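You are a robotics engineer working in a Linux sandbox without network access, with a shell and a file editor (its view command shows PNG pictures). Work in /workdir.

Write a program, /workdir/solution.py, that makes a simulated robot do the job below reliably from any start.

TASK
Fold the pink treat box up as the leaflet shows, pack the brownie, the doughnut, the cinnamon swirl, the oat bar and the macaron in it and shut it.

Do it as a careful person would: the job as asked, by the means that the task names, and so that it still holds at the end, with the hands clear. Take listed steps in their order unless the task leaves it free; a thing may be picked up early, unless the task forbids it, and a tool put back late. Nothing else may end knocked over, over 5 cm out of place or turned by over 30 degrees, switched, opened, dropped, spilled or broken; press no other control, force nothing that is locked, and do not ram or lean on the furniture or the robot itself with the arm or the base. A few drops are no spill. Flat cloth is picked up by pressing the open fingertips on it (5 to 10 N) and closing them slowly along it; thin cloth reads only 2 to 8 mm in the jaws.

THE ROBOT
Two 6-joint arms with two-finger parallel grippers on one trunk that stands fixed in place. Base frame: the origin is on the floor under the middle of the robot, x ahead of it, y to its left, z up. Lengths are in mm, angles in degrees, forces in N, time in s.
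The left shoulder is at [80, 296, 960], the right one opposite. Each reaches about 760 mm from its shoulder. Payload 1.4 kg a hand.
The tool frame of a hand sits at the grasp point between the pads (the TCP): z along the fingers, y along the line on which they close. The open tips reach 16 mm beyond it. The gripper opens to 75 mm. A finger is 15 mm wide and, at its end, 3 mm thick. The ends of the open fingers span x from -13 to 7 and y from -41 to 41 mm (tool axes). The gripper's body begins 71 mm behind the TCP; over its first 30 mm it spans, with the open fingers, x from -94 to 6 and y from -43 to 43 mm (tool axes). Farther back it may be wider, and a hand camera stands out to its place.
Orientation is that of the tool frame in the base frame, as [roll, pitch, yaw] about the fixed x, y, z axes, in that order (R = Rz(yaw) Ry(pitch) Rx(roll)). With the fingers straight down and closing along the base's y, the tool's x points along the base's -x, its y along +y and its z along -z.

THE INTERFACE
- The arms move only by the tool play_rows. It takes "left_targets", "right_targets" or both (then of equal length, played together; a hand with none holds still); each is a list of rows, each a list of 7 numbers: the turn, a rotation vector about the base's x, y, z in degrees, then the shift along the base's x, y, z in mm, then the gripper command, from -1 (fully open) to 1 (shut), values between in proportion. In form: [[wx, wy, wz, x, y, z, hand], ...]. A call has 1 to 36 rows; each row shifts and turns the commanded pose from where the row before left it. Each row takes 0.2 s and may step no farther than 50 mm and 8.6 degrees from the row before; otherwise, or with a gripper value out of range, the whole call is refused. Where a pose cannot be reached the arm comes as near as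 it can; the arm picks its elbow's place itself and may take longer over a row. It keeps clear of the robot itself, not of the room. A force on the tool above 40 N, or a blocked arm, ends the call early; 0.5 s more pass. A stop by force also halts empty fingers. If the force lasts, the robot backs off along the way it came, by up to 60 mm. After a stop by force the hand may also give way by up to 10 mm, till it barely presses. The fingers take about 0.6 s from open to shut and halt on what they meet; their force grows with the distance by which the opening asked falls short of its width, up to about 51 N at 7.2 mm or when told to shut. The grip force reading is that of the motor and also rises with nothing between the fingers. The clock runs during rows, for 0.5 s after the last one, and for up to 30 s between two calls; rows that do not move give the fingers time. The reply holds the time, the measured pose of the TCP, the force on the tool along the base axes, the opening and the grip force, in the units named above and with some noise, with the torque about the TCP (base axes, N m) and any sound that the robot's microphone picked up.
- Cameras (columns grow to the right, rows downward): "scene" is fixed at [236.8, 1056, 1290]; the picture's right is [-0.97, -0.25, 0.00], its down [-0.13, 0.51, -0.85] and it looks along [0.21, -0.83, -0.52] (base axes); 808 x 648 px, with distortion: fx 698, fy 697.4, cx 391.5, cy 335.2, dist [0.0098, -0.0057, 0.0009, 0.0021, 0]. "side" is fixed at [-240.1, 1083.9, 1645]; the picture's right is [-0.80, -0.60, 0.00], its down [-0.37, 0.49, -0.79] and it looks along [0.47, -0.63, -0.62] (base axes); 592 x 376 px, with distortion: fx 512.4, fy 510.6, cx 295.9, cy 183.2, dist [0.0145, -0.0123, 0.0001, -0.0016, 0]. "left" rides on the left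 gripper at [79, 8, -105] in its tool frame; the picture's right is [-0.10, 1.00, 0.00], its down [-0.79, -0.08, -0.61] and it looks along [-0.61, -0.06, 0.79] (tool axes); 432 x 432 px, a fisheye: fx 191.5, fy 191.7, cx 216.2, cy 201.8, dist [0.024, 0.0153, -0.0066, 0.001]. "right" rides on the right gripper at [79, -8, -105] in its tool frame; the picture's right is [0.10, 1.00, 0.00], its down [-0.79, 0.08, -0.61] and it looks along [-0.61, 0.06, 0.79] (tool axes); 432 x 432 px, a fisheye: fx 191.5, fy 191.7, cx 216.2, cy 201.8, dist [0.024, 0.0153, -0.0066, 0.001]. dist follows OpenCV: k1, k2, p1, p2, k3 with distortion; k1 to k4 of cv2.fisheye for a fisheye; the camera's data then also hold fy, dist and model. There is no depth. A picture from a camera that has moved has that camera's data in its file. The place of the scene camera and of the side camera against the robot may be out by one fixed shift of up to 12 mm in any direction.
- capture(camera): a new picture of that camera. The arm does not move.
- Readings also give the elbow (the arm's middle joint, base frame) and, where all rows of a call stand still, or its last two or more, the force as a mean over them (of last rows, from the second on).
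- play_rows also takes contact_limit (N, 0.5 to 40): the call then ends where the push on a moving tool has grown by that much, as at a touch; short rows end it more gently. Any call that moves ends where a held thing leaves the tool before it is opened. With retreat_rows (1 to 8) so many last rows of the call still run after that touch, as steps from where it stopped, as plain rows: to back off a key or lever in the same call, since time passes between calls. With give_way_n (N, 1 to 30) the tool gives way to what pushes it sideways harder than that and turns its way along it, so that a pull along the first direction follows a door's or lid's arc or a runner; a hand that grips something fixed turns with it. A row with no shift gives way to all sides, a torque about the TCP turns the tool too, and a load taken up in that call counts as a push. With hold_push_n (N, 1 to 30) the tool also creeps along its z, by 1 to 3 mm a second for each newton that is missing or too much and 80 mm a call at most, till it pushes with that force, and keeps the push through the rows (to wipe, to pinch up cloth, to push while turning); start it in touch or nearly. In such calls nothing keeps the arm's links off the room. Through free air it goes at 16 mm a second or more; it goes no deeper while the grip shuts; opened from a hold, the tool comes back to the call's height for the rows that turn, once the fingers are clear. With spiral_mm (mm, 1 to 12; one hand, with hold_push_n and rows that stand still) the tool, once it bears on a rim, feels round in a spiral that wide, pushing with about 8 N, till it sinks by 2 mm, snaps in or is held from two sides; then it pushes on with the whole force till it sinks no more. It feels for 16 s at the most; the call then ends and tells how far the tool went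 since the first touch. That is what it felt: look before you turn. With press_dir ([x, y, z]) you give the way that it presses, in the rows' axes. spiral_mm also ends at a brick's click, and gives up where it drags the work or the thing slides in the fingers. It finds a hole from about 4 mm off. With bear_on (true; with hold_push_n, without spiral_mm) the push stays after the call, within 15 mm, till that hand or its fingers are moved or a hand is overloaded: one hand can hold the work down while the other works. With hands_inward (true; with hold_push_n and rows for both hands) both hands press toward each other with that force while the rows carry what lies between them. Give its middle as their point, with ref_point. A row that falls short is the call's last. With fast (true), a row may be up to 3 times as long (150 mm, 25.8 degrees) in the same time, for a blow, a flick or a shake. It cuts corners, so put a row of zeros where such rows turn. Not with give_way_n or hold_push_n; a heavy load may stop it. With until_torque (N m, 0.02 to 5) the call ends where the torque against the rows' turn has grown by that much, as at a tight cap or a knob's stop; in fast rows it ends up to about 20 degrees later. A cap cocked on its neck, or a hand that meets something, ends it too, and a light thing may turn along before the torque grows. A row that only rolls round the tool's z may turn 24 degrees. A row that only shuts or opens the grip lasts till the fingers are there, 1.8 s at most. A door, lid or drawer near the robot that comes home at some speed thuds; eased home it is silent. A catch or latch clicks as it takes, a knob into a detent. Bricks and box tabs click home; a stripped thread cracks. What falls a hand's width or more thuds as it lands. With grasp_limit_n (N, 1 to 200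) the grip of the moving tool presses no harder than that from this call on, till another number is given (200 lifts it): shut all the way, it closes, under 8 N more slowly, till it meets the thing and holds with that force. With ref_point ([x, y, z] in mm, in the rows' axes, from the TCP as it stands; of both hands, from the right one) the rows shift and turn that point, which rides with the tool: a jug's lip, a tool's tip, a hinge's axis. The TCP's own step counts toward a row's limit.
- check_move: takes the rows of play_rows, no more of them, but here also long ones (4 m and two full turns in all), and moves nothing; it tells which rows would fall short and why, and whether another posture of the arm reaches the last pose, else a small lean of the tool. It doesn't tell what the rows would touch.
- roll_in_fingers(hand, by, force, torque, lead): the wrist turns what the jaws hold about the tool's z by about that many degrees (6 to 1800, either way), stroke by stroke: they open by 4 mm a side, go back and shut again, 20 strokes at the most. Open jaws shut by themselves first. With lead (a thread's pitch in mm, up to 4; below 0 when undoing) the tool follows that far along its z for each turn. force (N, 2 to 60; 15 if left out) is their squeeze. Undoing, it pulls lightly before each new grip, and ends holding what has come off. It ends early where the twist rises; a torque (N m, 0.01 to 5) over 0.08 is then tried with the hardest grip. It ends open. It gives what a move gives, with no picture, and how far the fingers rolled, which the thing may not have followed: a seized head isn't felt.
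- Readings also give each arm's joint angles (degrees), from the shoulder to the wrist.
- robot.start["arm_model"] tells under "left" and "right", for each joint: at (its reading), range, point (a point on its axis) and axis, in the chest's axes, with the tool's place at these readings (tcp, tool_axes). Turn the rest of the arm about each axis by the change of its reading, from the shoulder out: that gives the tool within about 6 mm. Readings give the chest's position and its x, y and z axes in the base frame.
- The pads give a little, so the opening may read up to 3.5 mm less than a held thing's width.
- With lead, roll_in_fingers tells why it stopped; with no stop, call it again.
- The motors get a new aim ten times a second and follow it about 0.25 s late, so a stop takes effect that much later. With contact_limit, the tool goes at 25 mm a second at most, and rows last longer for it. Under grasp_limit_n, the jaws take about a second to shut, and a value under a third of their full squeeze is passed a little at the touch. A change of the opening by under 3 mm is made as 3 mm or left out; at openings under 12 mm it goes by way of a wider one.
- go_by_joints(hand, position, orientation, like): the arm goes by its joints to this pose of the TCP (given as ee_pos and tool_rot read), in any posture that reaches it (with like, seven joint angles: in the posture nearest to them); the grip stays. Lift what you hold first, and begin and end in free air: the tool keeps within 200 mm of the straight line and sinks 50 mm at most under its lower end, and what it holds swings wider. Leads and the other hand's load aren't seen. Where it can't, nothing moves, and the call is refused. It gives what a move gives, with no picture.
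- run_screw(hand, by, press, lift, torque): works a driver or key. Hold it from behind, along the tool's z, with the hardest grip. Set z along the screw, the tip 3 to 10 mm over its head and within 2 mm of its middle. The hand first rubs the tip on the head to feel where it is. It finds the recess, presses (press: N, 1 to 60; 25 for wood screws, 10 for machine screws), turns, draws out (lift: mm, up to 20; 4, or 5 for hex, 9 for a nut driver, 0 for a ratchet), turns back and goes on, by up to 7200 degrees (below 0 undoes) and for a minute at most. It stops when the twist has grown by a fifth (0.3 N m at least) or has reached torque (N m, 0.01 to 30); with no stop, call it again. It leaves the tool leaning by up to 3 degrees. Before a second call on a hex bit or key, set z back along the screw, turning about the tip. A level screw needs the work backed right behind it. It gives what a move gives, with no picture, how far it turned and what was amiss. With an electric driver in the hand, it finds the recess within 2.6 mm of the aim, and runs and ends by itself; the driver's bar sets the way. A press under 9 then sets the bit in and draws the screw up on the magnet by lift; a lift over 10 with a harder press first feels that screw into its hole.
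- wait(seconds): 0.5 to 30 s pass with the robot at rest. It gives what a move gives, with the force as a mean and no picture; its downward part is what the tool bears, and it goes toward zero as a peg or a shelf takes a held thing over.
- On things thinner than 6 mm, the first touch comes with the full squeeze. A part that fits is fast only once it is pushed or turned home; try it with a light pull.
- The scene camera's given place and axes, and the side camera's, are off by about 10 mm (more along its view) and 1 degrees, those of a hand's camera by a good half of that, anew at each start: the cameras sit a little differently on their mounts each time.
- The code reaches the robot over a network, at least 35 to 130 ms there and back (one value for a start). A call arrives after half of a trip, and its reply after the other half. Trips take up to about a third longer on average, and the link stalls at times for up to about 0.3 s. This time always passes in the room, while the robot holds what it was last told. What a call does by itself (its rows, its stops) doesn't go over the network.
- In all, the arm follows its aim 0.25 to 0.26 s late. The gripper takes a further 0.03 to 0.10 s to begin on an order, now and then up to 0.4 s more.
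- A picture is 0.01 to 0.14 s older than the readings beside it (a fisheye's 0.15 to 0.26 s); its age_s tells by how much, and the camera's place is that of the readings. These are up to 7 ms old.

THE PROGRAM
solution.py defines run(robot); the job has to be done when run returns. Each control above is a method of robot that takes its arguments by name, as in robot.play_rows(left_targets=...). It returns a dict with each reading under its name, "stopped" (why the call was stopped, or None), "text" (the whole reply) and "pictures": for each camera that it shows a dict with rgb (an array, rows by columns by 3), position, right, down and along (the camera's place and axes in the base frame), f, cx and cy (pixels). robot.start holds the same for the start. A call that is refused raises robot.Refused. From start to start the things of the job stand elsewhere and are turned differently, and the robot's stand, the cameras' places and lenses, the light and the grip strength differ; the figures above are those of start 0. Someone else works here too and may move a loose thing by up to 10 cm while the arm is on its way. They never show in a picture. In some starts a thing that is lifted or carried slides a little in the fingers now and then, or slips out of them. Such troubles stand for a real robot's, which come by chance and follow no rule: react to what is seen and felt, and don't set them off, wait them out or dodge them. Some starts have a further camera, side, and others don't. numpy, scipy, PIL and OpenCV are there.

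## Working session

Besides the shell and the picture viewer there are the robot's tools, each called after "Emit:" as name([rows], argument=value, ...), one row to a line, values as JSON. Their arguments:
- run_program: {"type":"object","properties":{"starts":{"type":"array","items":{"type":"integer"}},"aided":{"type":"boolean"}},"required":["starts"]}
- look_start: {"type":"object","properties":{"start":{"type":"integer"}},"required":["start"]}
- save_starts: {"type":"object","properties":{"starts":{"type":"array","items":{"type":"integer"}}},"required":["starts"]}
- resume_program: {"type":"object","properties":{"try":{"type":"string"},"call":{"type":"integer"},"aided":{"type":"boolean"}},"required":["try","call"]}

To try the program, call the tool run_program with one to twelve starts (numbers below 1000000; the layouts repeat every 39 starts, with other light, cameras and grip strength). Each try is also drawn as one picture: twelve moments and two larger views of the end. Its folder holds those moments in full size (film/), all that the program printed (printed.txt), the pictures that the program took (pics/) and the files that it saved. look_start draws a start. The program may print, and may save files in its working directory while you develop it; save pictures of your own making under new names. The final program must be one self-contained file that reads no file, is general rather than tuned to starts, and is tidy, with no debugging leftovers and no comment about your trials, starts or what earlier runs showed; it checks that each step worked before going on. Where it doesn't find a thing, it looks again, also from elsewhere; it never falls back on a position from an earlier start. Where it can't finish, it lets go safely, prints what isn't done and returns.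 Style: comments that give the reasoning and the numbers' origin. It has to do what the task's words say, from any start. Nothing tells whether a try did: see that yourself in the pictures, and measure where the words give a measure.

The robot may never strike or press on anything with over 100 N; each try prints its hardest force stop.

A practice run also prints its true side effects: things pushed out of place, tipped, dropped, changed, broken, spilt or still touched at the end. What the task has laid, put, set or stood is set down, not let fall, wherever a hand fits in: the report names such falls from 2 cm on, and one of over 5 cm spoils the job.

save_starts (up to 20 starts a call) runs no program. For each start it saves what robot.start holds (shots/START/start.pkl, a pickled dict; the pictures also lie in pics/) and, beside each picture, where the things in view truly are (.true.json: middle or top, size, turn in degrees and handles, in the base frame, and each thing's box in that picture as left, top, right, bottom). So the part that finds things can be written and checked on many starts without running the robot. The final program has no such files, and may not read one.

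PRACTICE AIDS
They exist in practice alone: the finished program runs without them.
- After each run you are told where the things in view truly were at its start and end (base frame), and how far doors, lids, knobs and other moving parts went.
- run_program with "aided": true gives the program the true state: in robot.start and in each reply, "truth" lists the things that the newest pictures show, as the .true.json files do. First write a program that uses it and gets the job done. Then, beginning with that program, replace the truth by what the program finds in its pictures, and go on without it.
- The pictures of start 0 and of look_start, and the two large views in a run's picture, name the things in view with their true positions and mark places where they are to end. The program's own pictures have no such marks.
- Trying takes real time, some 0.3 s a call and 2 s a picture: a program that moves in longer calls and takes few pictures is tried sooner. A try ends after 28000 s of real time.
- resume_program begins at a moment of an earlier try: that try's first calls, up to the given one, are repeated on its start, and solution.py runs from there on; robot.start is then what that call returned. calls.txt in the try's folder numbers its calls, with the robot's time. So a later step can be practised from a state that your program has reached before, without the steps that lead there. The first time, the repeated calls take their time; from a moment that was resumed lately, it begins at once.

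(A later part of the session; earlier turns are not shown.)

Emit:
run_program(starts=[15,9,17,37,8,5,27,2], aided=true)

```text
start 15: the program ran to its end; ended at 969 s after 593 calls; force stops 0; side effects: none; picture: runs/097_start15/film.png
truly, at the start (base frame, mm): pink treat box middle [401.0, 345.0, 741.0], turned 36.0 degrees; brownie middle [370.0, -119.0, 766.0], turned 13.0 degrees; pink treat box inside top [400.0, 346.0, 743.0], turned 36.0 degrees; doughnut middle [357.0, -35.0, 763.0], turned 9.0 degrees; cinnamon swirl middle [343.0, 49.0, 763.0], turned 49.0 degrees; oat bar middle [468.0, -80.0, 763.0], turned 96.0 degrees; macaron middle [449.0, 39.0, 764.0], turned 9.0 degrees; pink treat box left side middle [302.0, 272.0, 741.0], turned to 0.0 degrees (shut 90.0, open 0.0); pink treat box left back ear middle [240.0, 356.0, 741.0], turned to 0.0 degrees (shut 90.0, open 0.0); pink treat box left front ear middle [364.0, 187.0, 741.0], turned to -0.0 degrees (shut 90.0, open 0.0); pink treat box back wall middle [338.0, 430.0, 741.0], turned to -0.0 degrees (shut 90.0, open 0.0); pink treat box front wall middle [464.0, 260.0, 741.0], turned to -0.0 degrees (shut 90.0, open 0.0); pink treat box left lid wing middle [186.0, 447.0, 741.0], turned to 0.0 degrees (shut 90.0, open 0.0); pink treat box wall top middle [482.0, 235.0, 741.0], turned to -0.0 degrees (shut 90.0, open 0.0); pink treat box inner wall middle [499.0, 212.0, 741.0], turned to -0.0 degrees (shut 90.0, open 0.0); pink treat box lid middle [279.0, 511.0, 741.0], turned to -0.0 degrees (shut 90.0, open 0.0)
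truly, at the end (base frame, mm): pink treat box middle [384.0, 208.0, 741.0], turned 0.0 degrees; brownie middle [370.0, -119.0, 766.0], turned 13.0 degrees; pink treat box inside top [384.0, 210.0, 743.0], turned 0.0 degrees; doughnut middle [357.0, -35.0, 763.0], turned 9.0 degrees; cinnamon swirl middle [343.0, 49.0, 763.0], turned 49.0 degrees; oat bar middle [468.0, -80.0, 763.0], turned 96.0 degrees; macaron middle [449.0, 39.0, 764.0], turned 9.0 degrees; serving board middle [411.0, -28.0, 746.0], turned 9.0 degrees; pink treat box right front ear middle [451.0, 132.0, 768.0], turned to 89.6 degrees (shut 90.0, open 0.0); pink treat box wall top middle [383.0, 132.0, 795.0], turned to 87.8 degrees (shut 90.0, open 0.0); pink treat box front wall middle [383.0, 129.0, 768.0], turned to 89.5 degrees (shut 90.0, open 0.0); pink treat box inner wall middle [383.0, 136.0, 769.0], turned to 91.5 degrees (shut 90.0, open 0.0); pink treat box left front ear middle [316.0, 133.0, 768.0], turned to 89.6 degrees (shut 90.0, open 0.0); pink treat box right side middle [481.0, 208.0, 768.0], turned to 89.4 degrees (shut 90.0, open 0.0); pink treat box left side middle [287.0, 209.0, 768.0], turned to 89.3 degrees (shut 90.0, open 0.0); pink treat box right back ear middle [452.0, 285.0, 768.0], turned to 87.9 degrees (shut 90.0, open 0.0)
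truly, parts that move: pink treat box left side turns from 90 (shut) to 0 (open) degrees: 0 at the start, 0 to 134.3 on the way, 89.3 at the end; pink treat box left back ear turns from 90 (shut) to 0 (open) degrees: 0 at the start, -0.2 to 153.6 on the way, 87.7 at the end; pink treat box left front ear turns from 90 (shut) to 0 (open) degrees: -0 at the start, -0.3 to 152.2 on the way, 89.6 at the end; pink treat box back wall turns from 90 (shut) to 0 (open) degrees: -0 at the start, -0.6 to 68.5 on the way, 27.2 at the end; pink treat box front wall turns from 90 (shut) to 0 (open) degrees: -0 at the start, -0.1 to 91.2 on the way, 89.5 at the end; pink treat box left lid wing turns from 90 (shut) to 0 (open) degrees: 0 at the start, 0 to 158.5 on the way, 93.7 at the end; pink treat box wall top turns from 90 (shut) to 0 (open) degrees: -0 at the start, -0.2 to 91.5 on the way, 87.8 at the end; pink treat box inner wall turns from 90 (shut) to 0 (open) degrees: -0 at the start, -0 to 125.8 on the way, 91.5 at the end

start 9: the program ran to its end; ended at 1057 s after 651 calls; force stops 0; side effects: none; picture: runs/097_start9/film.png
truly, at the start (base frame, mm): pink treat box middle [522.0, 224.0, 741.0], turned -35.0 degrees; brownie middle [401.0, -80.0, 766.0], turned -85.0 degrees; pink treat box inside top [523.0, 225.0, 743.0], turned -35.0 degrees; doughnut middle [486.0, -79.0, 763.0], turned -89.0 degrees; cinnamon swirl middle [571.0, -78.0, 763.0], turned -49.0 degrees; oat bar middle [426.0, -183.0, 763.0], turned -2.0 degrees; macaron middle [546.0, -181.0, 764.0], turned -89.0 degrees; pink treat box left front ear middle [361.0, 207.0, 741.0], turned to -0.0 degrees (shut 90.0, open 0.0); pink treat box inner wall middle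 [428.0, 88.0, 741.0], turned to -0.0 degrees (shut 90.0, open 0.0); pink treat box wall top middle [445.0, 112.0, 741.0], turned to -0.0 degrees (shut 90.0, open 0.0); pink treat box front wall middle [462.0, 136.0, 741.0], turned to -0.0 degrees (shut 90.0, open 0.0); pink treat box left side middle [420.0, 293.0, 741.0], turned to 0.0 degrees (shut 90.0, open 0.0); pink treat box right front ear middle [563.0, 67.0, 741.0], turned to -0.0 degrees (shut 90.0, open 0.0); serving board middle [485.0, -134.0, 746.0], turned -89.0 degrees; pink treat box left back ear middle [480.0, 380.0, 741.0], turned to 0.0 degrees (shut 90.0, open 0.0); pink treat box right side middle [623.0, 154.0, 741.0], turned to 0.0 degrees (shut 90.0, open 0.0)
truly, at the end (base frame, mm): pink treat box middle [404.0, 107.0, 741.0], turned -1.0 degrees; brownie middle [401.0, -80.0, 766.0], turned -85.0 degrees; pink treat box inside top [404.0, 109.0, 743.0], turned -1.0 degrees; doughnut middle [486.0, -79.0, 763.0], turned -89.0 degrees; cinnamon swirl middle [571.0, -78.0, 763.0], turned -49.0 degrees; oat bar middle [426.0, -183.0, 763.0], turned -2.0 degrees; macaron middle [546.0, -181.0, 764.0], turned -89.0 degrees; serving board middle [485.0, -134.0, 746.0], turned -89.0 degrees; pink treat box lid flap middle [408.0, 372.0, 853.0], turned to 47.0 degrees (shut 90.0, open 0.0); pink treat box left lid wing middle [318.0, 295.0, 818.0], turned to 98.6 degrees (shut 90.0, open 0.0); pink treat box right front ear middle [471.0, 30.0, 768.0], turned to 89.6 degrees (shut 90.0, open 0.0); pink treat box lid middle [407.0, 299.0, 799.0], turned to -0.5 degrees (shut 90.0, open 0.0); pink treat box wall top middle [403.0, 31.0, 795.0], turned to 88.2 degrees (shut 90.0, open 0.0);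 pink treat box front wall middle [403.0, 27.0, 768.0], turned to 89.5 degrees (shut 90.0, open 0.0); pink treat box inner wall middle [403.0, 35.0, 769.0], turned to 91.0 degrees (shut 90.0, open 0.0); pink treat box right lid wing middle [495.0, 292.0, 818.0], turned to 100.1 degrees (shut 90.0, open 0.0)
truly, parts that move: pink treat box left front ear turns from 90 (shut) to 0 (open) degrees: -0 at the start, -1.2 to 153.7 on the way, 89.6 at the end; pink treat box inner wall turns from 90 (shut) to 0 (open) degrees: -0 at the start, -0 to 125.3 on the way, 91 at the end; pink treat box wall top turns from 90 (shut) to 0 (open) degrees: -0 at the start, -0.1 to 93.5 on the way, 88.2 at the end; pink treat box front wall turns from 90 (shut) to 0 (open) degrees: -0 at the start, -0.1 to 90.7 on the way, 89.5 at the end; pink treat box left side turns from 90 (shut) to 0 (open) degrees: 0 at the start, 0 to 135.2 on the way, 89.5 at the end; pink treat box right front ear turns from 90 (shut) to 0 (open) degrees: -0 at the start, -0.8 to 152.1 on the way, 89.6 at the end; pink treat box left back ear turns from 90 (shut) to 0 (open) degrees: 0 at the start, -1.2 to 154.8 on the way, 88.3 at the end; pink treat box right side turns from 90 (shut) to 0 (open) degrees: 0 at the start, 0 to 134.9 on the way, 89.6 at the end

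start 17: the program ran to its end; ended at 983 s after 599 calls; force stops 0; side effects: none; picture: runs/097_start17/film.png
truly, at the start (base frame, mm): pink treat box middle [428.0, 274.0, 741.0], turned -22.0 degrees; brownie middle [621.0, -5.0, 766.0], turned 132.0 degrees; pink treat box inside top [429.0, 275.0, 743.0], turned -22.0 degrees; doughnut middle [555.0, -57.0, 763.0], turned 128.0 degrees; cinnamon swirl middle [487.0, -110.0, 763.0], turned 168.0 degrees; oat bar middle [539.0, 62.0, 763.0], turned -145.0 degrees; macaron middle [445.0, -12.0, 764.0], turned 128.0 degrees; pink treat box front wall middle [389.0, 175.0, 741.0], turned to -0.0 degrees (shut 90.0, open 0.0); pink treat box wall top middle [378.0, 148.0, 741.0], turned to -0.0 degrees (shut 90.0, open 0.0); pink treat box left front ear middle [275.0, 222.0, 741.0], turned to -0.0 degrees (shut 90.0, open 0.0); pink treat box inner wall middle [367.0, 120.0, 741.0], turned to -0.0 degrees (shut 90.0, open 0.0); pink treat box left side middle [314.0, 319.0, 741.0], turned to 0.0 degrees (shut 90.0, open 0.0); pink treat box right front ear middle [503.0, 130.0, 741.0], turned to -0.0 degrees (shut 90.0, open 0.0); pink treat box right side middle [543.0, 228.0, 741.0], turned to 0.0 degrees (shut 90.0, open 0.0); pink treat box back wall middle [467.0, 372.0, 741.0], turned to -0.0 degrees (shut 90.0, open 0.0); pink treat box left back ear middle [353.0, 417.0, 741.0], turned to 0.0 degrees (shut 90.0, open 0.0)
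truly, at the end (base frame, mm): pink treat box middle [362.0, 164.0, 741.0], turned -1.0 degrees; brownie middle [621.0, -5.0, 766.0], turned 132.0 degrees; pink treat box inside top [362.0, 166.0, 743.0], turned -1.0 degrees; doughnut middle [555.0, -57.0, 763.0], turned 128.0 degrees; cinnamon swirl middle [487.0, -110.0, 763.0], turned 168.0 degrees; oat bar middle [539.0, 62.0, 763.0], turned -145.0 degrees; macaron middle [445.0, -12.0, 764.0], turned 128.0 degrees; serving board middle [522.0, -13.0, 746.0], turned 128.0 degrees; pink treat box right front ear middle [429.0, 87.0, 768.0], turned to 89.6 degrees (shut 90.0, open 0.0); pink treat box wall top middle [361.0, 88.0, 795.0], turned to 88.7 degrees (shut 90.0, open 0.0); pink treat box front wall middle [361.0, 85.0, 768.0], turned to 89.5 degrees (shut 90.0, open 0.0); pink treat box inner wall middle [362.0, 92.0, 769.0], turned to 90.6 degrees (shut 90.0, open 0.0); pink treat box right side middle [459.0, 163.0, 768.0], turned to 89.7 degrees (shut 90.0, open 0.0); pink treat box left side middle [265.0, 165.0, 768.0], turned to 89.3 degrees (shut 90.0, open 0.0); pink treat box right back ear middle [430.0, 240.0, 768.0], turned to 88.1 degrees (shut 90.0, open 0.0); pink treat box left back ear middle [296.0, 242.0, 768.0], turned to 86.4 degrees (shut 90.0, open 0.0)
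truly, parts that move: pink treat box front wall turns from 90 (shut) to 0 (open) degrees: -0 at the start, -0.1 to 90.8 on the way, 89.5 at the end; pink treat box wall top turns from 90 (shut) to 0 (open) degrees: -0 at the start, -0 to 90 on the way, 88.7 at the end; pink treat box left front ear turns from 90 (shut) to 0 (open) degrees: -0 at the start, -0.9 to 155 on the way, 89.6 at the end; pink treat box inner wall turns from 90 (shut) to 0 (open) degrees: -0 at the start, -0 to 123.9 on the way, 90.6 at the end; pink treat box left side turns from 90 (shut) to 0 (open) degrees: 0 at the start, 0 to 134.9 on the way, 89.3 at the end; pink treat box right front ear turns from 90 (shut) to 0 (open) degrees: -0 at the start, -0.5 to 154.2 on the way, 89.6 at the end; pink treat box right side turns from 90 (shut) to 0 (open) degrees: 0 at the start, 0 to 134.6 on the way, 89.7 at the end; pink treat box back wall turns from 90 (shut) to 0 (open) degrees: -0 at the start, -0.8 to 69.3 on the way, 28.5 at the end

start 37: the program ran to its end; ended at 982 s after 615 calls; force stops 1, the hardest at 40 N; side effects: none; picture: runs/097_start37/film.png
truly, at the start (base frame, mm): pink treat box middle [347.0, 326.0, 741.0], turned -4.0 degrees; brownie middle [295.0, -6.0, 766.0], turned -74.0 degrees; pink treat box inside top [347.0, 328.0, 743.0], turned -4.0 degrees; doughnut middle [377.0, 12.0, 763.0], turned -78.0 degrees; cinnamon swirl middle [461.0, 30.0, 763.0], turned -38.0 degrees; oat bar middle [339.0, -102.0, 763.0], turned 9.0 degrees; macaron middle [456.0, -76.0, 764.0], turned -78.0 degrees; pink treat box front wall middle [340.0, 221.0, 741.0], turned to -0.0 degrees (shut 90.0, open 0.0); pink treat box left side middle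 [224.0, 335.0, 741.0], turned to 0.0 degrees (shut 90.0, open 0.0); pink treat box left front ear middle [217.0, 230.0, 741.0], turned to -0.0 degrees (shut 90.0, open 0.0); pink treat box wall top middle [338.0, 191.0, 741.0], turned to -0.0 degrees (shut 90.0, open 0.0); pink treat box inner wall middle [336.0, 161.0, 741.0], turned to -0.0 degrees (shut 90.0, open 0.0); pink treat box back wall middle [355.0, 432.0, 741.0], turned to -0.0 degrees (shut 90.0, open 0.0); pink treat box left back ear middle [232.0, 440.0, 741.0], turned to 0.0 degrees (shut 90.0, open 0.0); pink treat box right side middle [470.0, 317.0, 741.0], turned to 0.0 degrees (shut 90.0, open 0.0); pink treat box right front ear middle [463.0, 213.0, 741.0], turned to -0.0 degrees (shut 90.0, open 0.0)
truly, at the end (base frame, mm): pink treat box middle [379.0, 171.0, 741.0], turned 0.0 degrees; brownie middle [295.0, -6.0, 766.0], turned -74.0 degrees; doughnut middle [377.0, 12.0, 763.0], turned -78.0 degrees; cinnamon swirl middle [461.0, 30.0, 763.0], turned -38.0 degrees; oat bar middle [339.0, -102.0, 763.0], turned 9.0 degrees; macaron middle [456.0, -76.0, 764.0], turned -78.0 degrees; serving board middle [387.0, -42.0, 746.0], turned -78.0 degrees; pink treat box right front ear middle [446.0, 95.0, 768.0], turned to 89.6 degrees (shut 90.0, open 0.0); pink treat box wall top middle [378.0, 95.0, 795.0], turned to 87.9 degrees (shut 90.0, open 0.0); pink treat box front wall middle [378.0, 92.0, 768.0], turned to 89.5 degrees (shut 90.0, open 0.0); pink treat box inner wall middle [378.0, 99.0, 769.0], turned to 91.3 degrees (shut 90.0, open 0.0); pink treat box left front ear middle [311.0, 96.0, 768.0], turned to 89.6 degrees (shut 90.0, open 0.0); pink treat box right side middle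 [475.0, 171.0, 768.0], turned to 89.5 degrees (shut 90.0, open 0.0); pink treat box left side middle [282.0, 172.0, 768.0], turned to 89.4 degrees (shut 90.0, open 0.0); pink treat box right back ear middle [446.0, 248.0, 768.0], turned to 87.7 degrees (shut 90.0, open 0.0); box leaflet middle [725.0, 160.0, 873.0], turned -103.0 degrees
truly, parts that move: pink treat box front wall turns from 90 (shut) to 0 (open) degrees: -0 at the start, -0.1 to 90.8 on the way, 89.5 at the end; pink treat box left side turns from 90 (shut) to 0 (open) degrees: 0 at the start, 0 to 134.8 on the way, 89.4 at the end; pink treat box left front ear turns from 90 (shut) to 0 (open) degrees: -0 at the start, -0.7 to 149.5 on the way, 89.6 at the end; pink treat box wall top turns from 90 (shut) to 0 (open) degrees: -0 at the start, -0.2 to 92.2 on the way, 87.9 at the end; pink treat box inner wall turns from 90 (shut) to 0 (open) degrees: -0 at the start, -0 to 124.6 on the way, 91.3 at the end; pink treat box back wall turns from 90 (shut) to 0 (open) degrees: -0 at the start, -0.5 to 69 on the way, 27.8 at the end; pink treat box left back ear turns from 90 (shut) to 0 (open) degrees: 0 at the start, -0.7 to 153 on the way, 87.3 at the end; pink treat box right side turns from 90 (shut) to 0 (open) degrees: 0 at the start, 0 to 134.7 on the way, 89.5 at the end

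start 8: the program ran to its end; ended at 1724 s after 1154 calls; force stops 5, the hardest at 40 N; side effects: none; picture: runs/097_start8/film.png
truly, at the start (base frame, mm): pink treat box middle [469.0, 239.0, 741.0], turned 18.0 degrees; brownie middle [440.0, -39.0, 766.0], turned -70.0 degrees; pink treat box inside top [469.0, 240.0, 743.0], turned 18.0 degrees; doughnut middle [521.0, -16.0, 763.0], turned -74.0 degrees; cinnamon swirl middle [603.0, 7.0, 763.0], turned -34.0 degrees; oat bar middle [490.0, -132.0, 763.0], turned 13.0 degrees; macaron middle [605.0, -99.0, 764.0], turned -74.0 degrees; pink treat box left side middle [352.0, 201.0, 741.0], turned to 0.0 degrees (shut 90.0, open 0.0); pink treat box left front ear middle [384.0, 101.0, 741.0], turned to -0.0 degrees (shut 90.0, open 0.0); pink treat box left back ear middle [320.0, 301.0, 741.0], turned to 0.0 degrees (shut 90.0, open 0.0); pink treat box front wall middle [502.0, 138.0, 741.0], turned to -0.0 degrees (shut 90.0, open 0.0); pink treat box wall top middle [511.0, 110.0, 741.0], turned to -0.0 degrees (shut 90.0, open 0.0); pink treat box back wall middle [437.0, 340.0, 741.0], turned to -0.0 degrees (shut 90.0, open 0.0); pink treat box inner wall middle [520.0, 82.0, 741.0], turned to -0.0 degrees (shut 90.0, open 0.0); serving board middle [534.0, -69.0, 746.0], turned -74.0 degrees; pink treat box left lid wing middle [298.0, 404.0, 741.0], turned to 0.0 degrees (shut 90.0, open 0.0)
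truly, at the end (base frame, mm): pink treat box middle [431.0, 140.0, 742.0], turned -11.0 degrees; brownie middle [440.0, -39.0, 766.0], turned -70.0 degrees; pink treat box inside top [431.0, 142.0, 743.0], turned -11.0 degrees; doughnut middle [521.0, -16.0, 763.0], turned -74.0 degrees; cinnamon swirl middle [603.0, 7.0, 763.0], turned -34.0 degrees; oat bar middle [490.0, -132.0, 763.0], turned 13.0 degrees; macaron middle [605.0, -99.0, 764.0], turned -74.0 degrees; pink treat box left lid wing middle [360.0, 367.0, 742.0], turned to 0.0 degrees (shut 90.0, open 0.0); pink treat box lid flap middle [486.0, 430.0, 757.0], turned to 45.8 degrees (shut 90.0, open 0.0); pink treat box lid middle [470.0, 343.0, 741.0], turned to 0.0 degrees (shut 90.0, open 0.0); pink treat box left back ear middle [379.0, 229.0, 768.0], turned to 87.4 degrees (shut 90.0, open 0.0); pink treat box back wall middle [451.0, 244.0, 742.0], turned to -0.0 degrees (shut 90.0, open 0.0); pink treat box right lid wing middle [561.0, 329.0, 762.0], turned to 87.7 degrees (shut 90.0, open 0.0); pink treat box left side middle [336.0, 158.0, 768.0], turned to 89.4 degrees (shut 90.0, open 0.0); pink treat box right back ear middle [511.0, 204.0, 768.0], turned to 86.4 degrees (shut 90.0, open 0.0); pink treat box wall top middle [417.0, 66.0, 794.0], turned to 91.6 degrees (shut 90.0, open 0.0)
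truly, parts that move: pink treat box left side turns from 90 (shut) to 0 (open) degrees: 0 at the start, 0 to 134.8 on the way, 89.4 at the end; pink treat box left front ear turns from 90 (shut) to 0 (open) degrees: -0 at the start, -0.7 to 154.9 on the way, 89.6 at the end; pink treat box left back ear turns from 90 (shut) to 0 (open) degrees: 0 at the start, -0.7 to 153.7 on the way, 87.4 at the end; pink treat box front wall turns from 90 (shut) to 0 (open) degrees: -0 at the start, -0.1 to 90.7 on the way, 89.5 at the end; pink treat box wall top turns from 90 (shut) to 0 (open) degrees: -0 at the start, -0.2 to 93.6 on the way, 91.6 at the end; pink treat box back wall turns from 90 (shut) to 0 (open) degrees: -0 at the start, -0.3 to 0.2 on the way, -0 at the end; pink treat box inner wall turns from 90 (shut) to 0 (open) degrees: -0 at the start, -0 to 125.3 on the way, 87.6 at the end; pink treat box left lid wing turns from 90 (shut) to 0 (open) degrees: 0 at the start, -0.1 to 0.2 on the way, 0 at the end
fold the right side: the right side is not between the fingers
fold the lid's right wing: the right wing stands at only 70 degrees
fold the lid's left wing: the left wing does not come up
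fold the lid's left wing: the left wing does not come up
fold the lid's left wing: the left wing does not come up
fold the lid's left wing: the left wing does not come up

start 5: the program ran to its end; ended at 1002 s after 633 calls; force stops 0; side effects: none; picture: runs/097_start5/film.png
truly, at the start (base frame, mm): pink treat box middle [437.0, 215.0, 741.0], turned -10.0 degrees; brownie middle [257.0, -102.0, 766.0], turned -86.0 degrees; pink treat box inside top [437.0, 217.0, 743.0], turned -10.0 degrees; doughnut middle [342.0, -102.0, 763.0], turned -90.0 degrees; cinnamon swirl middle [427.0, -101.0, 763.0], turned -50.0 degrees; oat bar middle [281.0, -205.0, 763.0], turned -3.0 degrees; macaron middle [401.0, -204.0, 764.0], turned -90.0 degrees; serving board middle [340.0, -157.0, 746.0], turned -90.0 degrees; pink treat box left front ear middle [297.0, 133.0, 741.0], turned to -0.0 degrees (shut 90.0, open 0.0); pink treat box left side middle [315.0, 236.0, 741.0], turned to 0.0 degrees (shut 90.0, open 0.0); pink treat box front wall middle [418.0, 111.0, 741.0], turned to -0.0 degrees (shut 90.0, open 0.0); pink treat box wall top middle [413.0, 82.0, 741.0], turned to -0.0 degrees (shut 90.0, open 0.0); pink treat box inner wall middle [408.0, 53.0, 741.0], turned to -0.0 degrees (shut 90.0, open 0.0); pink treat box left back ear middle [333.0, 340.0, 741.0], turned to 0.0 degrees (shut 90.0, open 0.0); pink treat box right front ear middle [540.0, 91.0, 741.0], turned to -0.0 degrees (shut 90.0, open 0.0); pink treat box back wall middle [455.0, 320.0, 741.0], turned to -0.0 degrees (shut 90.0, open 0.0)
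truly, at the end (base frame, mm): pink treat box middle [378.0, 108.0, 741.0], turned 0.0 degrees; brownie middle [257.0, -102.0, 766.0], turned -86.0 degrees; pink treat box inside top [378.0, 109.0, 743.0], turned 0.0 degrees; doughnut middle [342.0, -102.0, 763.0], turned -90.0 degrees; cinnamon swirl middle [427.0, -101.0, 763.0], turned -50.0 degrees; oat bar middle [281.0, -205.0, 763.0], turned -3.0 degrees; macaron middle [401.0, -204.0, 764.0], turned -90.0 degrees; pink treat box lid flap middle [380.0, 372.0, 853.0], turned to 47.1 degrees (shut 90.0, open 0.0); pink treat box left front ear middle [310.0, 32.0, 768.0], turned to 89.6 degrees (shut 90.0, open 0.0); pink treat box wall top middle [377.0, 32.0, 795.0], turned to 88.5 degrees (shut 90.0, open 0.0); pink treat box front wall middle [377.0, 28.0, 768.0], turned to 89.5 degrees (shut 90.0, open 0.0); pink treat box inner wall middle [377.0, 36.0, 769.0], turned to 90.7 degrees (shut 90.0, open 0.0); pink treat box left lid wing middle [289.0, 295.0, 819.0], turned to 94.7 degrees (shut 90.0, open 0.0); pink treat box left side middle [281.0, 109.0, 768.0], turned to 89.5 degrees (shut 90.0, open 0.0); pink treat box lid middle [379.0, 300.0, 799.0], turned to -0.5 degrees (shut 90.0, open 0.0); pink treat box right front ear middle [444.0, 31.0, 768.0], turned to 89.6 degrees (shut 90.0, open 0.0)
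truly, parts that move: pink treat box left front ear turns from 90 (shut) to 0 (open) degrees: -0 at the start, -0.5 to 153.7 on the way, 89.6 at the end; pink treat box left side turns from 90 (shut) to 0 (open) degrees: 0 at the start, 0 to 134.6 on the way, 89.5 at the end; pink treat box front wall turns from 90 (shut) to 0 (open) degrees: -0 at the start, -0.1 to 90.7 on the way, 89.5 at the end; pink treat box wall top turns from 90 (shut) to 0 (open) degrees: -0 at the start, -0.1 to 93.4 on the way, 88.5 at the end; pink treat box inner wall turns from 90 (shut) to 0 (open) degrees: -0 at the start, -0 to 125 on the way, 90.7 at the end; pink treat box left back ear turns from 90 (shut) to 0 (open) degrees: 0 at the start, -0.8 to 154.3 on the way, 88.1 at the end; pink treat box right front ear turns from 90 (shut) to 0 (open) degrees: -0 at the start, -1.3 to 154.4 on the way, 89.6 at the end; pink treat box back wall turns from 90 (shut) to 0 (open) degrees: -0 at the start, -0.7 to 67.5 on the way, 27.1 at the end

start 27: the program ran to its end; ended at 1015 s after 612 calls; force stops 0; side effects: none; picture: runs/097_start27/film.png
truly, at the start (base frame, mm): pink treat box middle [365.0, 169.0, 741.0], turned -7.0 degrees; brownie middle [251.0, -78.0, 766.0], turned -93.0 degrees; pink treat box inside top [365.0, 171.0, 743.0], turned -7.0 degrees; doughnut middle [335.0, -88.0, 763.0], turned -97.0 degrees; cinnamon swirl middle [420.0, -98.0, 763.0], turned -57.0 degrees; oat bar middle [262.0, -183.0, 763.0], turned -10.0 degrees; macaron middle [381.0, -197.0, 764.0], turned -97.0 degrees; serving board middle [327.0, -142.0, 746.0], turned -97.0 degrees; pink treat box front wall middle [352.0, 64.0, 741.0], turned to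 -0.0 degrees (shut 90.0, open 0.0); pink treat box wall top middle [349.0, 34.0, 741.0], turned to -0.0 degrees (shut 90.0, open 0.0); pink treat box left front ear middle [230.0, 79.0, 741.0], turned to -0.0 degrees (shut 90.0, open 0.0); pink treat box inner wall middle [345.0, 5.0, 741.0], turned to -0.0 degrees (shut 90.0, open 0.0); pink treat box left side middle [243.0, 183.0, 741.0], turned to 0.0 degrees (shut 90.0, open 0.0); pink treat box right front ear middle [475.0, 50.0, 741.0], turned to -0.0 degrees (shut 90.0, open 0.0); pink treat box right side middle [487.0, 154.0, 741.0], turned to 0.0 degrees (shut 90.0, open 0.0); pink treat box back wall middle [377.0, 274.0, 741.0], turned to -0.0 degrees (shut 90.0, open 0.0)
truly, at the end (base frame, mm): pink treat box middle [399.0, 100.0, 741.0], turned 0.0 degrees; brownie middle [251.0, -78.0, 766.0], turned -93.0 degrees; pink treat box inside top [399.0, 102.0, 743.0], turned 0.0 degrees; doughnut middle [335.0, -88.0, 763.0], turned -97.0 degrees; cinnamon swirl middle [420.0, -98.0, 763.0], turned -57.0 degrees; oat bar middle [262.0, -183.0, 763.0], turned -10.0 degrees; macaron middle [381.0, -197.0, 764.0], turned -97.0 degrees; pink treat box lid flap middle [400.0, 366.0, 852.0], turned to 44.3 degrees (shut 90.0, open 0.0); pink treat box left front ear middle [331.0, 24.0, 768.0], turned to 89.6 degrees (shut 90.0, open 0.0); pink treat box wall top middle [398.0, 24.0, 795.0], turned to 89.1 degrees (shut 90.0, open 0.0); pink treat box left side middle [302.0, 100.0, 768.0], turned to 89.5 degrees (shut 90.0, open 0.0); pink treat box front wall middle [398.0, 21.0, 768.0], turned to 89.5 degrees (shut 90.0, open 0.0); pink treat box inner wall middle [398.0, 28.0, 769.0], turned to 90.2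 degrees (shut 90.0, open 0.0); pink treat box left lid wing middle [310.0, 287.0, 818.0], turned to 97.4 degrees (shut 90.0, open 0.0); pink treat box lid middle [400.0, 293.0, 799.0], turned to -0.5 degrees (shut 90.0, open 0.0); pink treat box left back ear middle [332.0, 177.0, 768.0], turned to 87.6 degrees (shut 90.0, open 0.0)
truly, parts that move: pink treat box front wall turns from 90 (shut) to 0 (open) degrees: -0 at the start, -0.1 to 90.7 on the way, 89.5 at the end; pink treat box wall top turns from 90 (shut) to 0 (open) degrees: -0 at the start, -0 to 93 on the way, 89.1 at the end; pink treat box left front ear turns from 90 (shut) to 0 (open) degrees: -0 at the start, -0.2 to 154.6 on the way, 89.6 at the end; pink treat box inner wall turns from 90 (shut) to 0 (open) degrees: -0 at the start, -0.1 to 125.2 on the way, 90.2 at the end; pink treat box left side turns from 90 (shut) to 0 (open) degrees: 0 at the start, 0 to 134.4 on the way, 89.5 at the end; pink treat box right front ear turns from 90 (shut) to 0 (open) degrees: -0 at the start, -0.7 to 153.5 on the way, 89.6 at the end; pink treat box right side turns from 90 (shut) to 0 (open) degrees: 0 at the start, 0 to 134.4 on the way, 90 at the end; pink treat box back wall turns from 90 (shut) to 0 (open) degrees: -0 at the start, -0.3 to 67 on the way, 27 at the end

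start 2: the program ran to its end; ended at 1132 s after 707 calls; force stops 0; side effects: none; picture: runs/097_start2/film.png
truly, at the start (base frame, mm): pink treat box middle [512.0, 190.0, 741.0], turned 34.0 degrees; brownie middle [436.0, -80.0, 766.0], turned -85.0 degrees; pink treat box inside top [511.0, 192.0, 743.0], turned 34.0 degrees; doughnut middle [521.0, -79.0, 763.0], turned -89.0 degrees; cinnamon swirl middle [606.0, -77.0, 763.0], turned -49.0 degrees; oat bar middle [461.0, -183.0, 763.0], turned -2.0 degrees; macaron middle [581.0, -181.0, 764.0], turned -89.0 degrees; pink treat box left side middle [410.0, 121.0, 741.0], turned to 0.0 degrees (shut 90.0, open 0.0); pink treat box left back ear middle [351.0, 208.0, 741.0], turned to 0.0 degrees (shut 90.0, open 0.0); pink treat box left front ear middle [469.0, 34.0, 741.0], turned to -0.0 degrees (shut 90.0, open 0.0); pink treat box left lid wing middle [301.0, 301.0, 741.0], turned to 0.0 degrees (shut 90.0, open 0.0); pink treat box back wall middle [453.0, 278.0, 741.0], turned to -0.0 degrees (shut 90.0, open 0.0); pink treat box front wall middle [571.0, 103.0, 741.0], turned to -0.0 degrees (shut 90.0, open 0.0); pink treat box lid middle [396.0, 361.0, 741.0], turned to -0.0 degrees (shut 90.0, open 0.0); pink treat box wall top middle [588.0, 78.0, 741.0], turned to -0.0 degrees (shut 90.0, open 0.0); serving board middle [520.0, -134.0, 746.0], turned -89.0 degrees
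truly, at the end (base frame, mm): pink treat box middle [413.0, 134.0, 742.0], turned 2.0 degrees; brownie middle [436.0, -80.0, 766.0], turned -85.0 degrees; pink treat box inside top [413.0, 136.0, 743.0], turned 2.0 degrees; doughnut middle [521.0, -79.0, 763.0], turned -89.0 degrees; cinnamon swirl middle [606.0, -77.0, 763.0], turned -49.0 degrees; oat bar middle [461.0, -183.0, 763.0], turned -2.0 degrees; macaron middle [581.0, -181.0, 764.0], turned -89.0 degrees; pink treat box left front ear middle [349.0, 56.0, 768.0], turned to 89.6 degrees (shut 90.0, open 0.0); pink treat box wall top middle [416.0, 59.0, 794.0], turned to 93.3 degrees (shut 90.0, open 0.0); pink treat box right front ear middle [484.0, 61.0, 768.0], turned to 89.6 degrees (shut 90.0, open 0.0); pink treat box right side middle [510.0, 139.0, 768.0], turned to 89.8 degrees (shut 90.0, open 0.0); pink treat box front wall middle [417.0, 55.0, 768.0], turned to 89.5 degrees (shut 90.0, open 0.0); pink treat box inner wall middle [416.0, 62.0, 768.0], turned to 85.9 degrees (shut 90.0, open 0.0); pink treat box left side middle [317.0, 130.0, 768.0], turned to 89.8 degrees (shut 90.0, open 0.0); pink treat box right back ear middle [477.0, 214.0, 768.0], turned to 88.5 degrees (shut 90.0, open 0.0); pink treat box left back ear middle [343.0, 208.0, 768.0], turned to 89.0 degrees (shut 90.0, open 0.0)
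truly, parts that move: pink treat box left side turns from 90 (shut) to 0 (open) degrees: 0 at the start, 0 to 134.6 on the way, 89.8 at the end; pink treat box left back ear turns from 90 (shut) to 0 (open) degrees: 0 at the start, -0.5 to 154.5 on the way, 89 at the end; pink treat box left front ear turns from 90 (shut) to 0 (open) degrees: -0 at the start, -0.5 to 150.9 on the way, 89.6 at the end; pink treat box left lid wing turns from 90 (shut) to 0 (open) degrees: 0 at the start, 0 to 0.2 on the way, 0.2 at the end; pink treat box back wall turns from 90 (shut) to 0 (open) degrees: -0 at the start, -0.9 to 0.2 on the way, -0.1 at the end; pink treat box front wall turns from 90 (shut) to 0 (open) degrees: -0 at the start, -0.1 to 90.7 on the way, 89.5 at the end; pink treat box lid turns from 90 (shut) to 0 (open) degrees: -0 at the start, -0.1 to 0.1 on the way, 0.1 at the end; pink treat box wall top turns from 90 (shut) to 0 (open) degrees: -0 at the start, -0.1 to 95 on the way, 93.3 at the end
fold the left side: the box does not come to its working place
lock the front wall: left arm: row 5 (row 5: the arm would meet the other arm; short by 6.0 mm and 0.0 degrees)
lock the front wall: left arm: row 8 (row 8: the arm would meet the other arm; short by 24.0 mm and 2.0 degrees)
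lock the front wall: left arm: row 6 (row 6: the arm would meet the other arm; short by 14.0 mm and 1.0 degrees)
left arm: row 3 (row 3: the arm would meet the other arm; short by 11.0 mm and 4.0 degrees)
right arm: row 1 (row 1: the arm would meet the other arm; short by 15.0 mm and 8.0 degrees)
lock the front wall: left arm: row 2 (row 2: the arm would meet the other arm; short by 11.0 mm and 8.0 degrees)
left arm: row 1 (row 1: the arm would meet the other arm; short by 6.0 mm and 4.0 degrees)
right arm: row 1 (row 1: the arm would meet the other arm; short by 7.0 mm and 8.0 degrees)
```

```bash
cd /workdir; tail -8 runs/097_start15/log.txt | cut -c1-150; grep -h Error runs/097*/log.txt; grep '== 15' runs/097*/log.txt; tools/lg 097_start2 10 | cut -c1-150 | head -48
```

```text
  File "solution.py", line 1597, in move
    arm, grip, release = self.pick(treat, goal)
                         ~~~~~~~~~^^^^^^^^^^^^^
  File "solution.py", line 1550, in pick
    if treat not in self.update(self.sight(arm)):
       ^^^^^^^^^^^^^^^^^^^^^^^^^^^^^^^^^^^^^^^^^
TypeError: argument of type 'NoneType' is not iterable

TypeError: argument of type 'NoneType' is not iterable
TypeError: argument of type 'NoneType' is not iterable
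TypeError: update_() got an unexpected keyword argument 'afield'
TypeError: argument of type 'NoneType' is not iterable
TypeError: update_() got an unexpected keyword argument 'afield'
TypeError: argument of type 'NoneType' is not iterable
runs/097_start15/log.txt:947 == 15 pack treat 1 of 5 (call 585)
runs/097_start17/log.txt:958 == 15 pack treat 1 of 5 (call 588)
runs/097_start27/log.txt:980 == 15 pack treat 1 of 5 (call 589)
runs/097_start37/log.txt:959 == 15 pack treat 1 of 5 (call 606)
runs/097_start5/log.txt:972 == 15 pack treat 1 of 5 (call 610)
runs/097_start9/log.txt:1018 == 15 pack treat 1 of 5 (call 628)
## 097_start2
609 == 10 lock the front wall (call 380)
614 look l bring+18 #62 d4 n172 a0.99 z2.0 err -4.2,-3.2,-0.7
617 look l bring+18 #63 d2 n156 a0.99 z1.5 err -4.1,-1.8,-0.4
619 m l bring+19 p96,-1,31 e-1,-1,-1 F3,-1,0 g10.1/0 | 412,206,5
621 m l bring+20 p94,-0,31 e-2,-0,-1 F-1,1,1 g2.3/26 | 415,205,6 RS=89
622 m l bring+20 p94,-0,31 e-2,-0,-1 F-1,1,-0 g2.3/26 | 415,205,6
625 m l carry+4 p82,-72,32 e1,0,0 F-5,3,0 g2.3/26 | 410,143,0
627 m l bring+22 p103,0,72 e-0,0,-3 F0,0,-2 g40.3/0 | 410,143,0 RS=80
628 look l bring+23 #64 d2 n163 a0.99 z2.9 err -4.9,-2.8,-0.2
633 look l pin_base+5 #65 d1 n297 a0.98 z0.9 err -5.7,-2.3,-0.0
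636 look l pin_base+5 #66 d1 n181 a0.99 z0.3 err -6.2,-3.0,-0.3
639 m l pin_base+6 p5,17,0 e-4,-16,16 F1,1,23 g0.0/35 | 410,143,0
644 look r roll_inner_wall+11 #67 d1 n229 a0.98 z-1.8 err -5.7,-3.0,-0.2
648 look r roll_inner_wall+11 #68 d1 n226 a0.97 z-3.8 err -4.9,-2.0,-0.1
655 m r roll_inner_wall+27 p-53,-75,55 e7,16,6 F-1,-1,4 g70.3/0 | 410,143,0 FW=89 WT=11 IW=87
658 m r roll_inner_wall+36 p-54,-75,48 e12,23,7 F2,2,8 g64.7/1 | 410,143,0 LFE=90 WT=9 IW=100
660 m r roll_inner_wall+36 p-53,-78,41 e15,28,8 F2,3,9 g61.9/2 | 410,143,0 RS=82 LS=82 WT=12 IW=108
663 m r roll_inner_wall+36 p-53,-80,34 e16,32,8 F0,2,8 g58.4/1 | 410,143,0 WT=16 IW=114
666 m r roll_inner_wall+36 p-53,-84,29 e16,34,6 F2,5,7 g53.8/2 | 410,142,0 RS=85 LS=85 WT=23 IW=117
669 m r roll_inner_wall+36 p-52,-86,25 e15,35,5 F1,5,5 g47.2/2 | 410,142,0 WT=29 IW=120
672 m r roll_inner_wall+41 p-54,-71,24 e1,-3,2 F-1,-4,4 g27.9/2 | 410,139,1 WT=24 IW=124
676 m r follow+15 p-55,-76,22 e0,-3,5 F-1,-2,8 g18.9/4 | 410,139,1 RS=87 LS=87 WT=39
676 m r roll_inner_wall+41 p-55,-76,22 e0,-3,5 F-1,-2,8 g18.9/4 | 410,139,1
678 m r roll_inner_wall+41 p-55,-80,20 e0,-4,3 F2,0,5 g8.2/44 | 410,140,1 WT=57
679 m r roll_inner_wall+42 p-55,-80,20 e0,-4,3 F2,0,5 g8.2/45 | 410,140,1 IW=122
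680 m r roll_inner_wall+44 p-55,-79,20 e0,-3,1 F-1,-4,2 g8.6/17 | 410,140,1
682 m l lock_front+11 p70,39,78 e2,3,-5 F-3,0,1 g0.0/34 | 410,140,1 WT=59
690 look l press_wall_top+13 #69 d5 n86 a0.99 z2.6 err -4.5,-5.0,-0.3
693 look l press_wall_top+13 #70 d1 n77 a0.99 z3.3 err -4.5,-3.8,-0.7
697 m l press_wall_top+15 p69,-70,56 e-6,1,17 F-3,1,22 g0.0/35 | 410,140,1 IW=120
699 m l press_wall_top+20 p68,-69,54 e-8,2,20 F1,-0,27 g0.0/35 | 410,140,1
700 m r press_wall_top+22 p-54,-76,19 e3,3,4 F2,3,9 g8.6/17 | 410,140,1 WT=61
702 m l press_wall_top+20 p68,-69,53 e-9,2,21 F-1,0,28 g0.0/35 | 410,140,1 IW=117
704 m r press_wall_top+22 p-54,-76,17 e5,5,7 F-2,-1,11 g8.8/18 | 410,140,1 WT=68 IW=112
706 m l press_wall_top+20 p67,-69,52 e-10,1,22 F-0,0,30 g0.0/34 | 410,140,1 WT=71 IW=109
707 ! heard : click, click
707 m r press_wall_top+22 p-55,-77,15 e8,7,9 F1,1,15 g9.2/14 | 410,140,1 WT=84 IW=97
709 m l press_wall_top+20 p67,-68,50 e-10,2,22 F-1,1,29 g0.0/35 | 410,140,1 WT=86 IW=94
710 m r press_wall_top+22 p-55,-77,14 e9,9,10 F1,1,17 g9.2/14 | 410,140,1 RS=89 LS=89 WT=90 IW=90
712 m l press_wall_top+20 p67,-68,50 e-10,2,23 F-0,1,29 g0.0/34 | 410,140,1
713 m r press_wall_top+22 p-55,-77,14 e9,9,10 F0,0,15 g9.2/15 | 410,140,1 WT=93 IW=87
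714 m r press_wall_top+24 p-54,-76,14 e3,2,3 F-0,1,9 g9.2/14 | 410,140,1
716 m l press_wall_top+25 p72,-72,85 e2,0,1 F2,-0,-0 g0.0/35 | 410,140,1
718 ! left hand out of reach, approached as far as the arm can : row 5 (row 5: the arm would meet the other arm; short by 6.0 mm and 0.0 degrees)
718 m l lock_front+19 p70,-19,99 e-3,-77,-1 F5,-2,0 g0.0/35 | 410,140,1
718 PRINT lock the front wall: left arm: row 5 (row 5: the arm would meet the other arm; short by 6.0 mm and 0.0 degrees)
720 ! left hand out of reach, approached as far as the arm can : row 2 (row 2: the arm would meet the other arm; short by 11.0 mm and 0.0 degrees)
```

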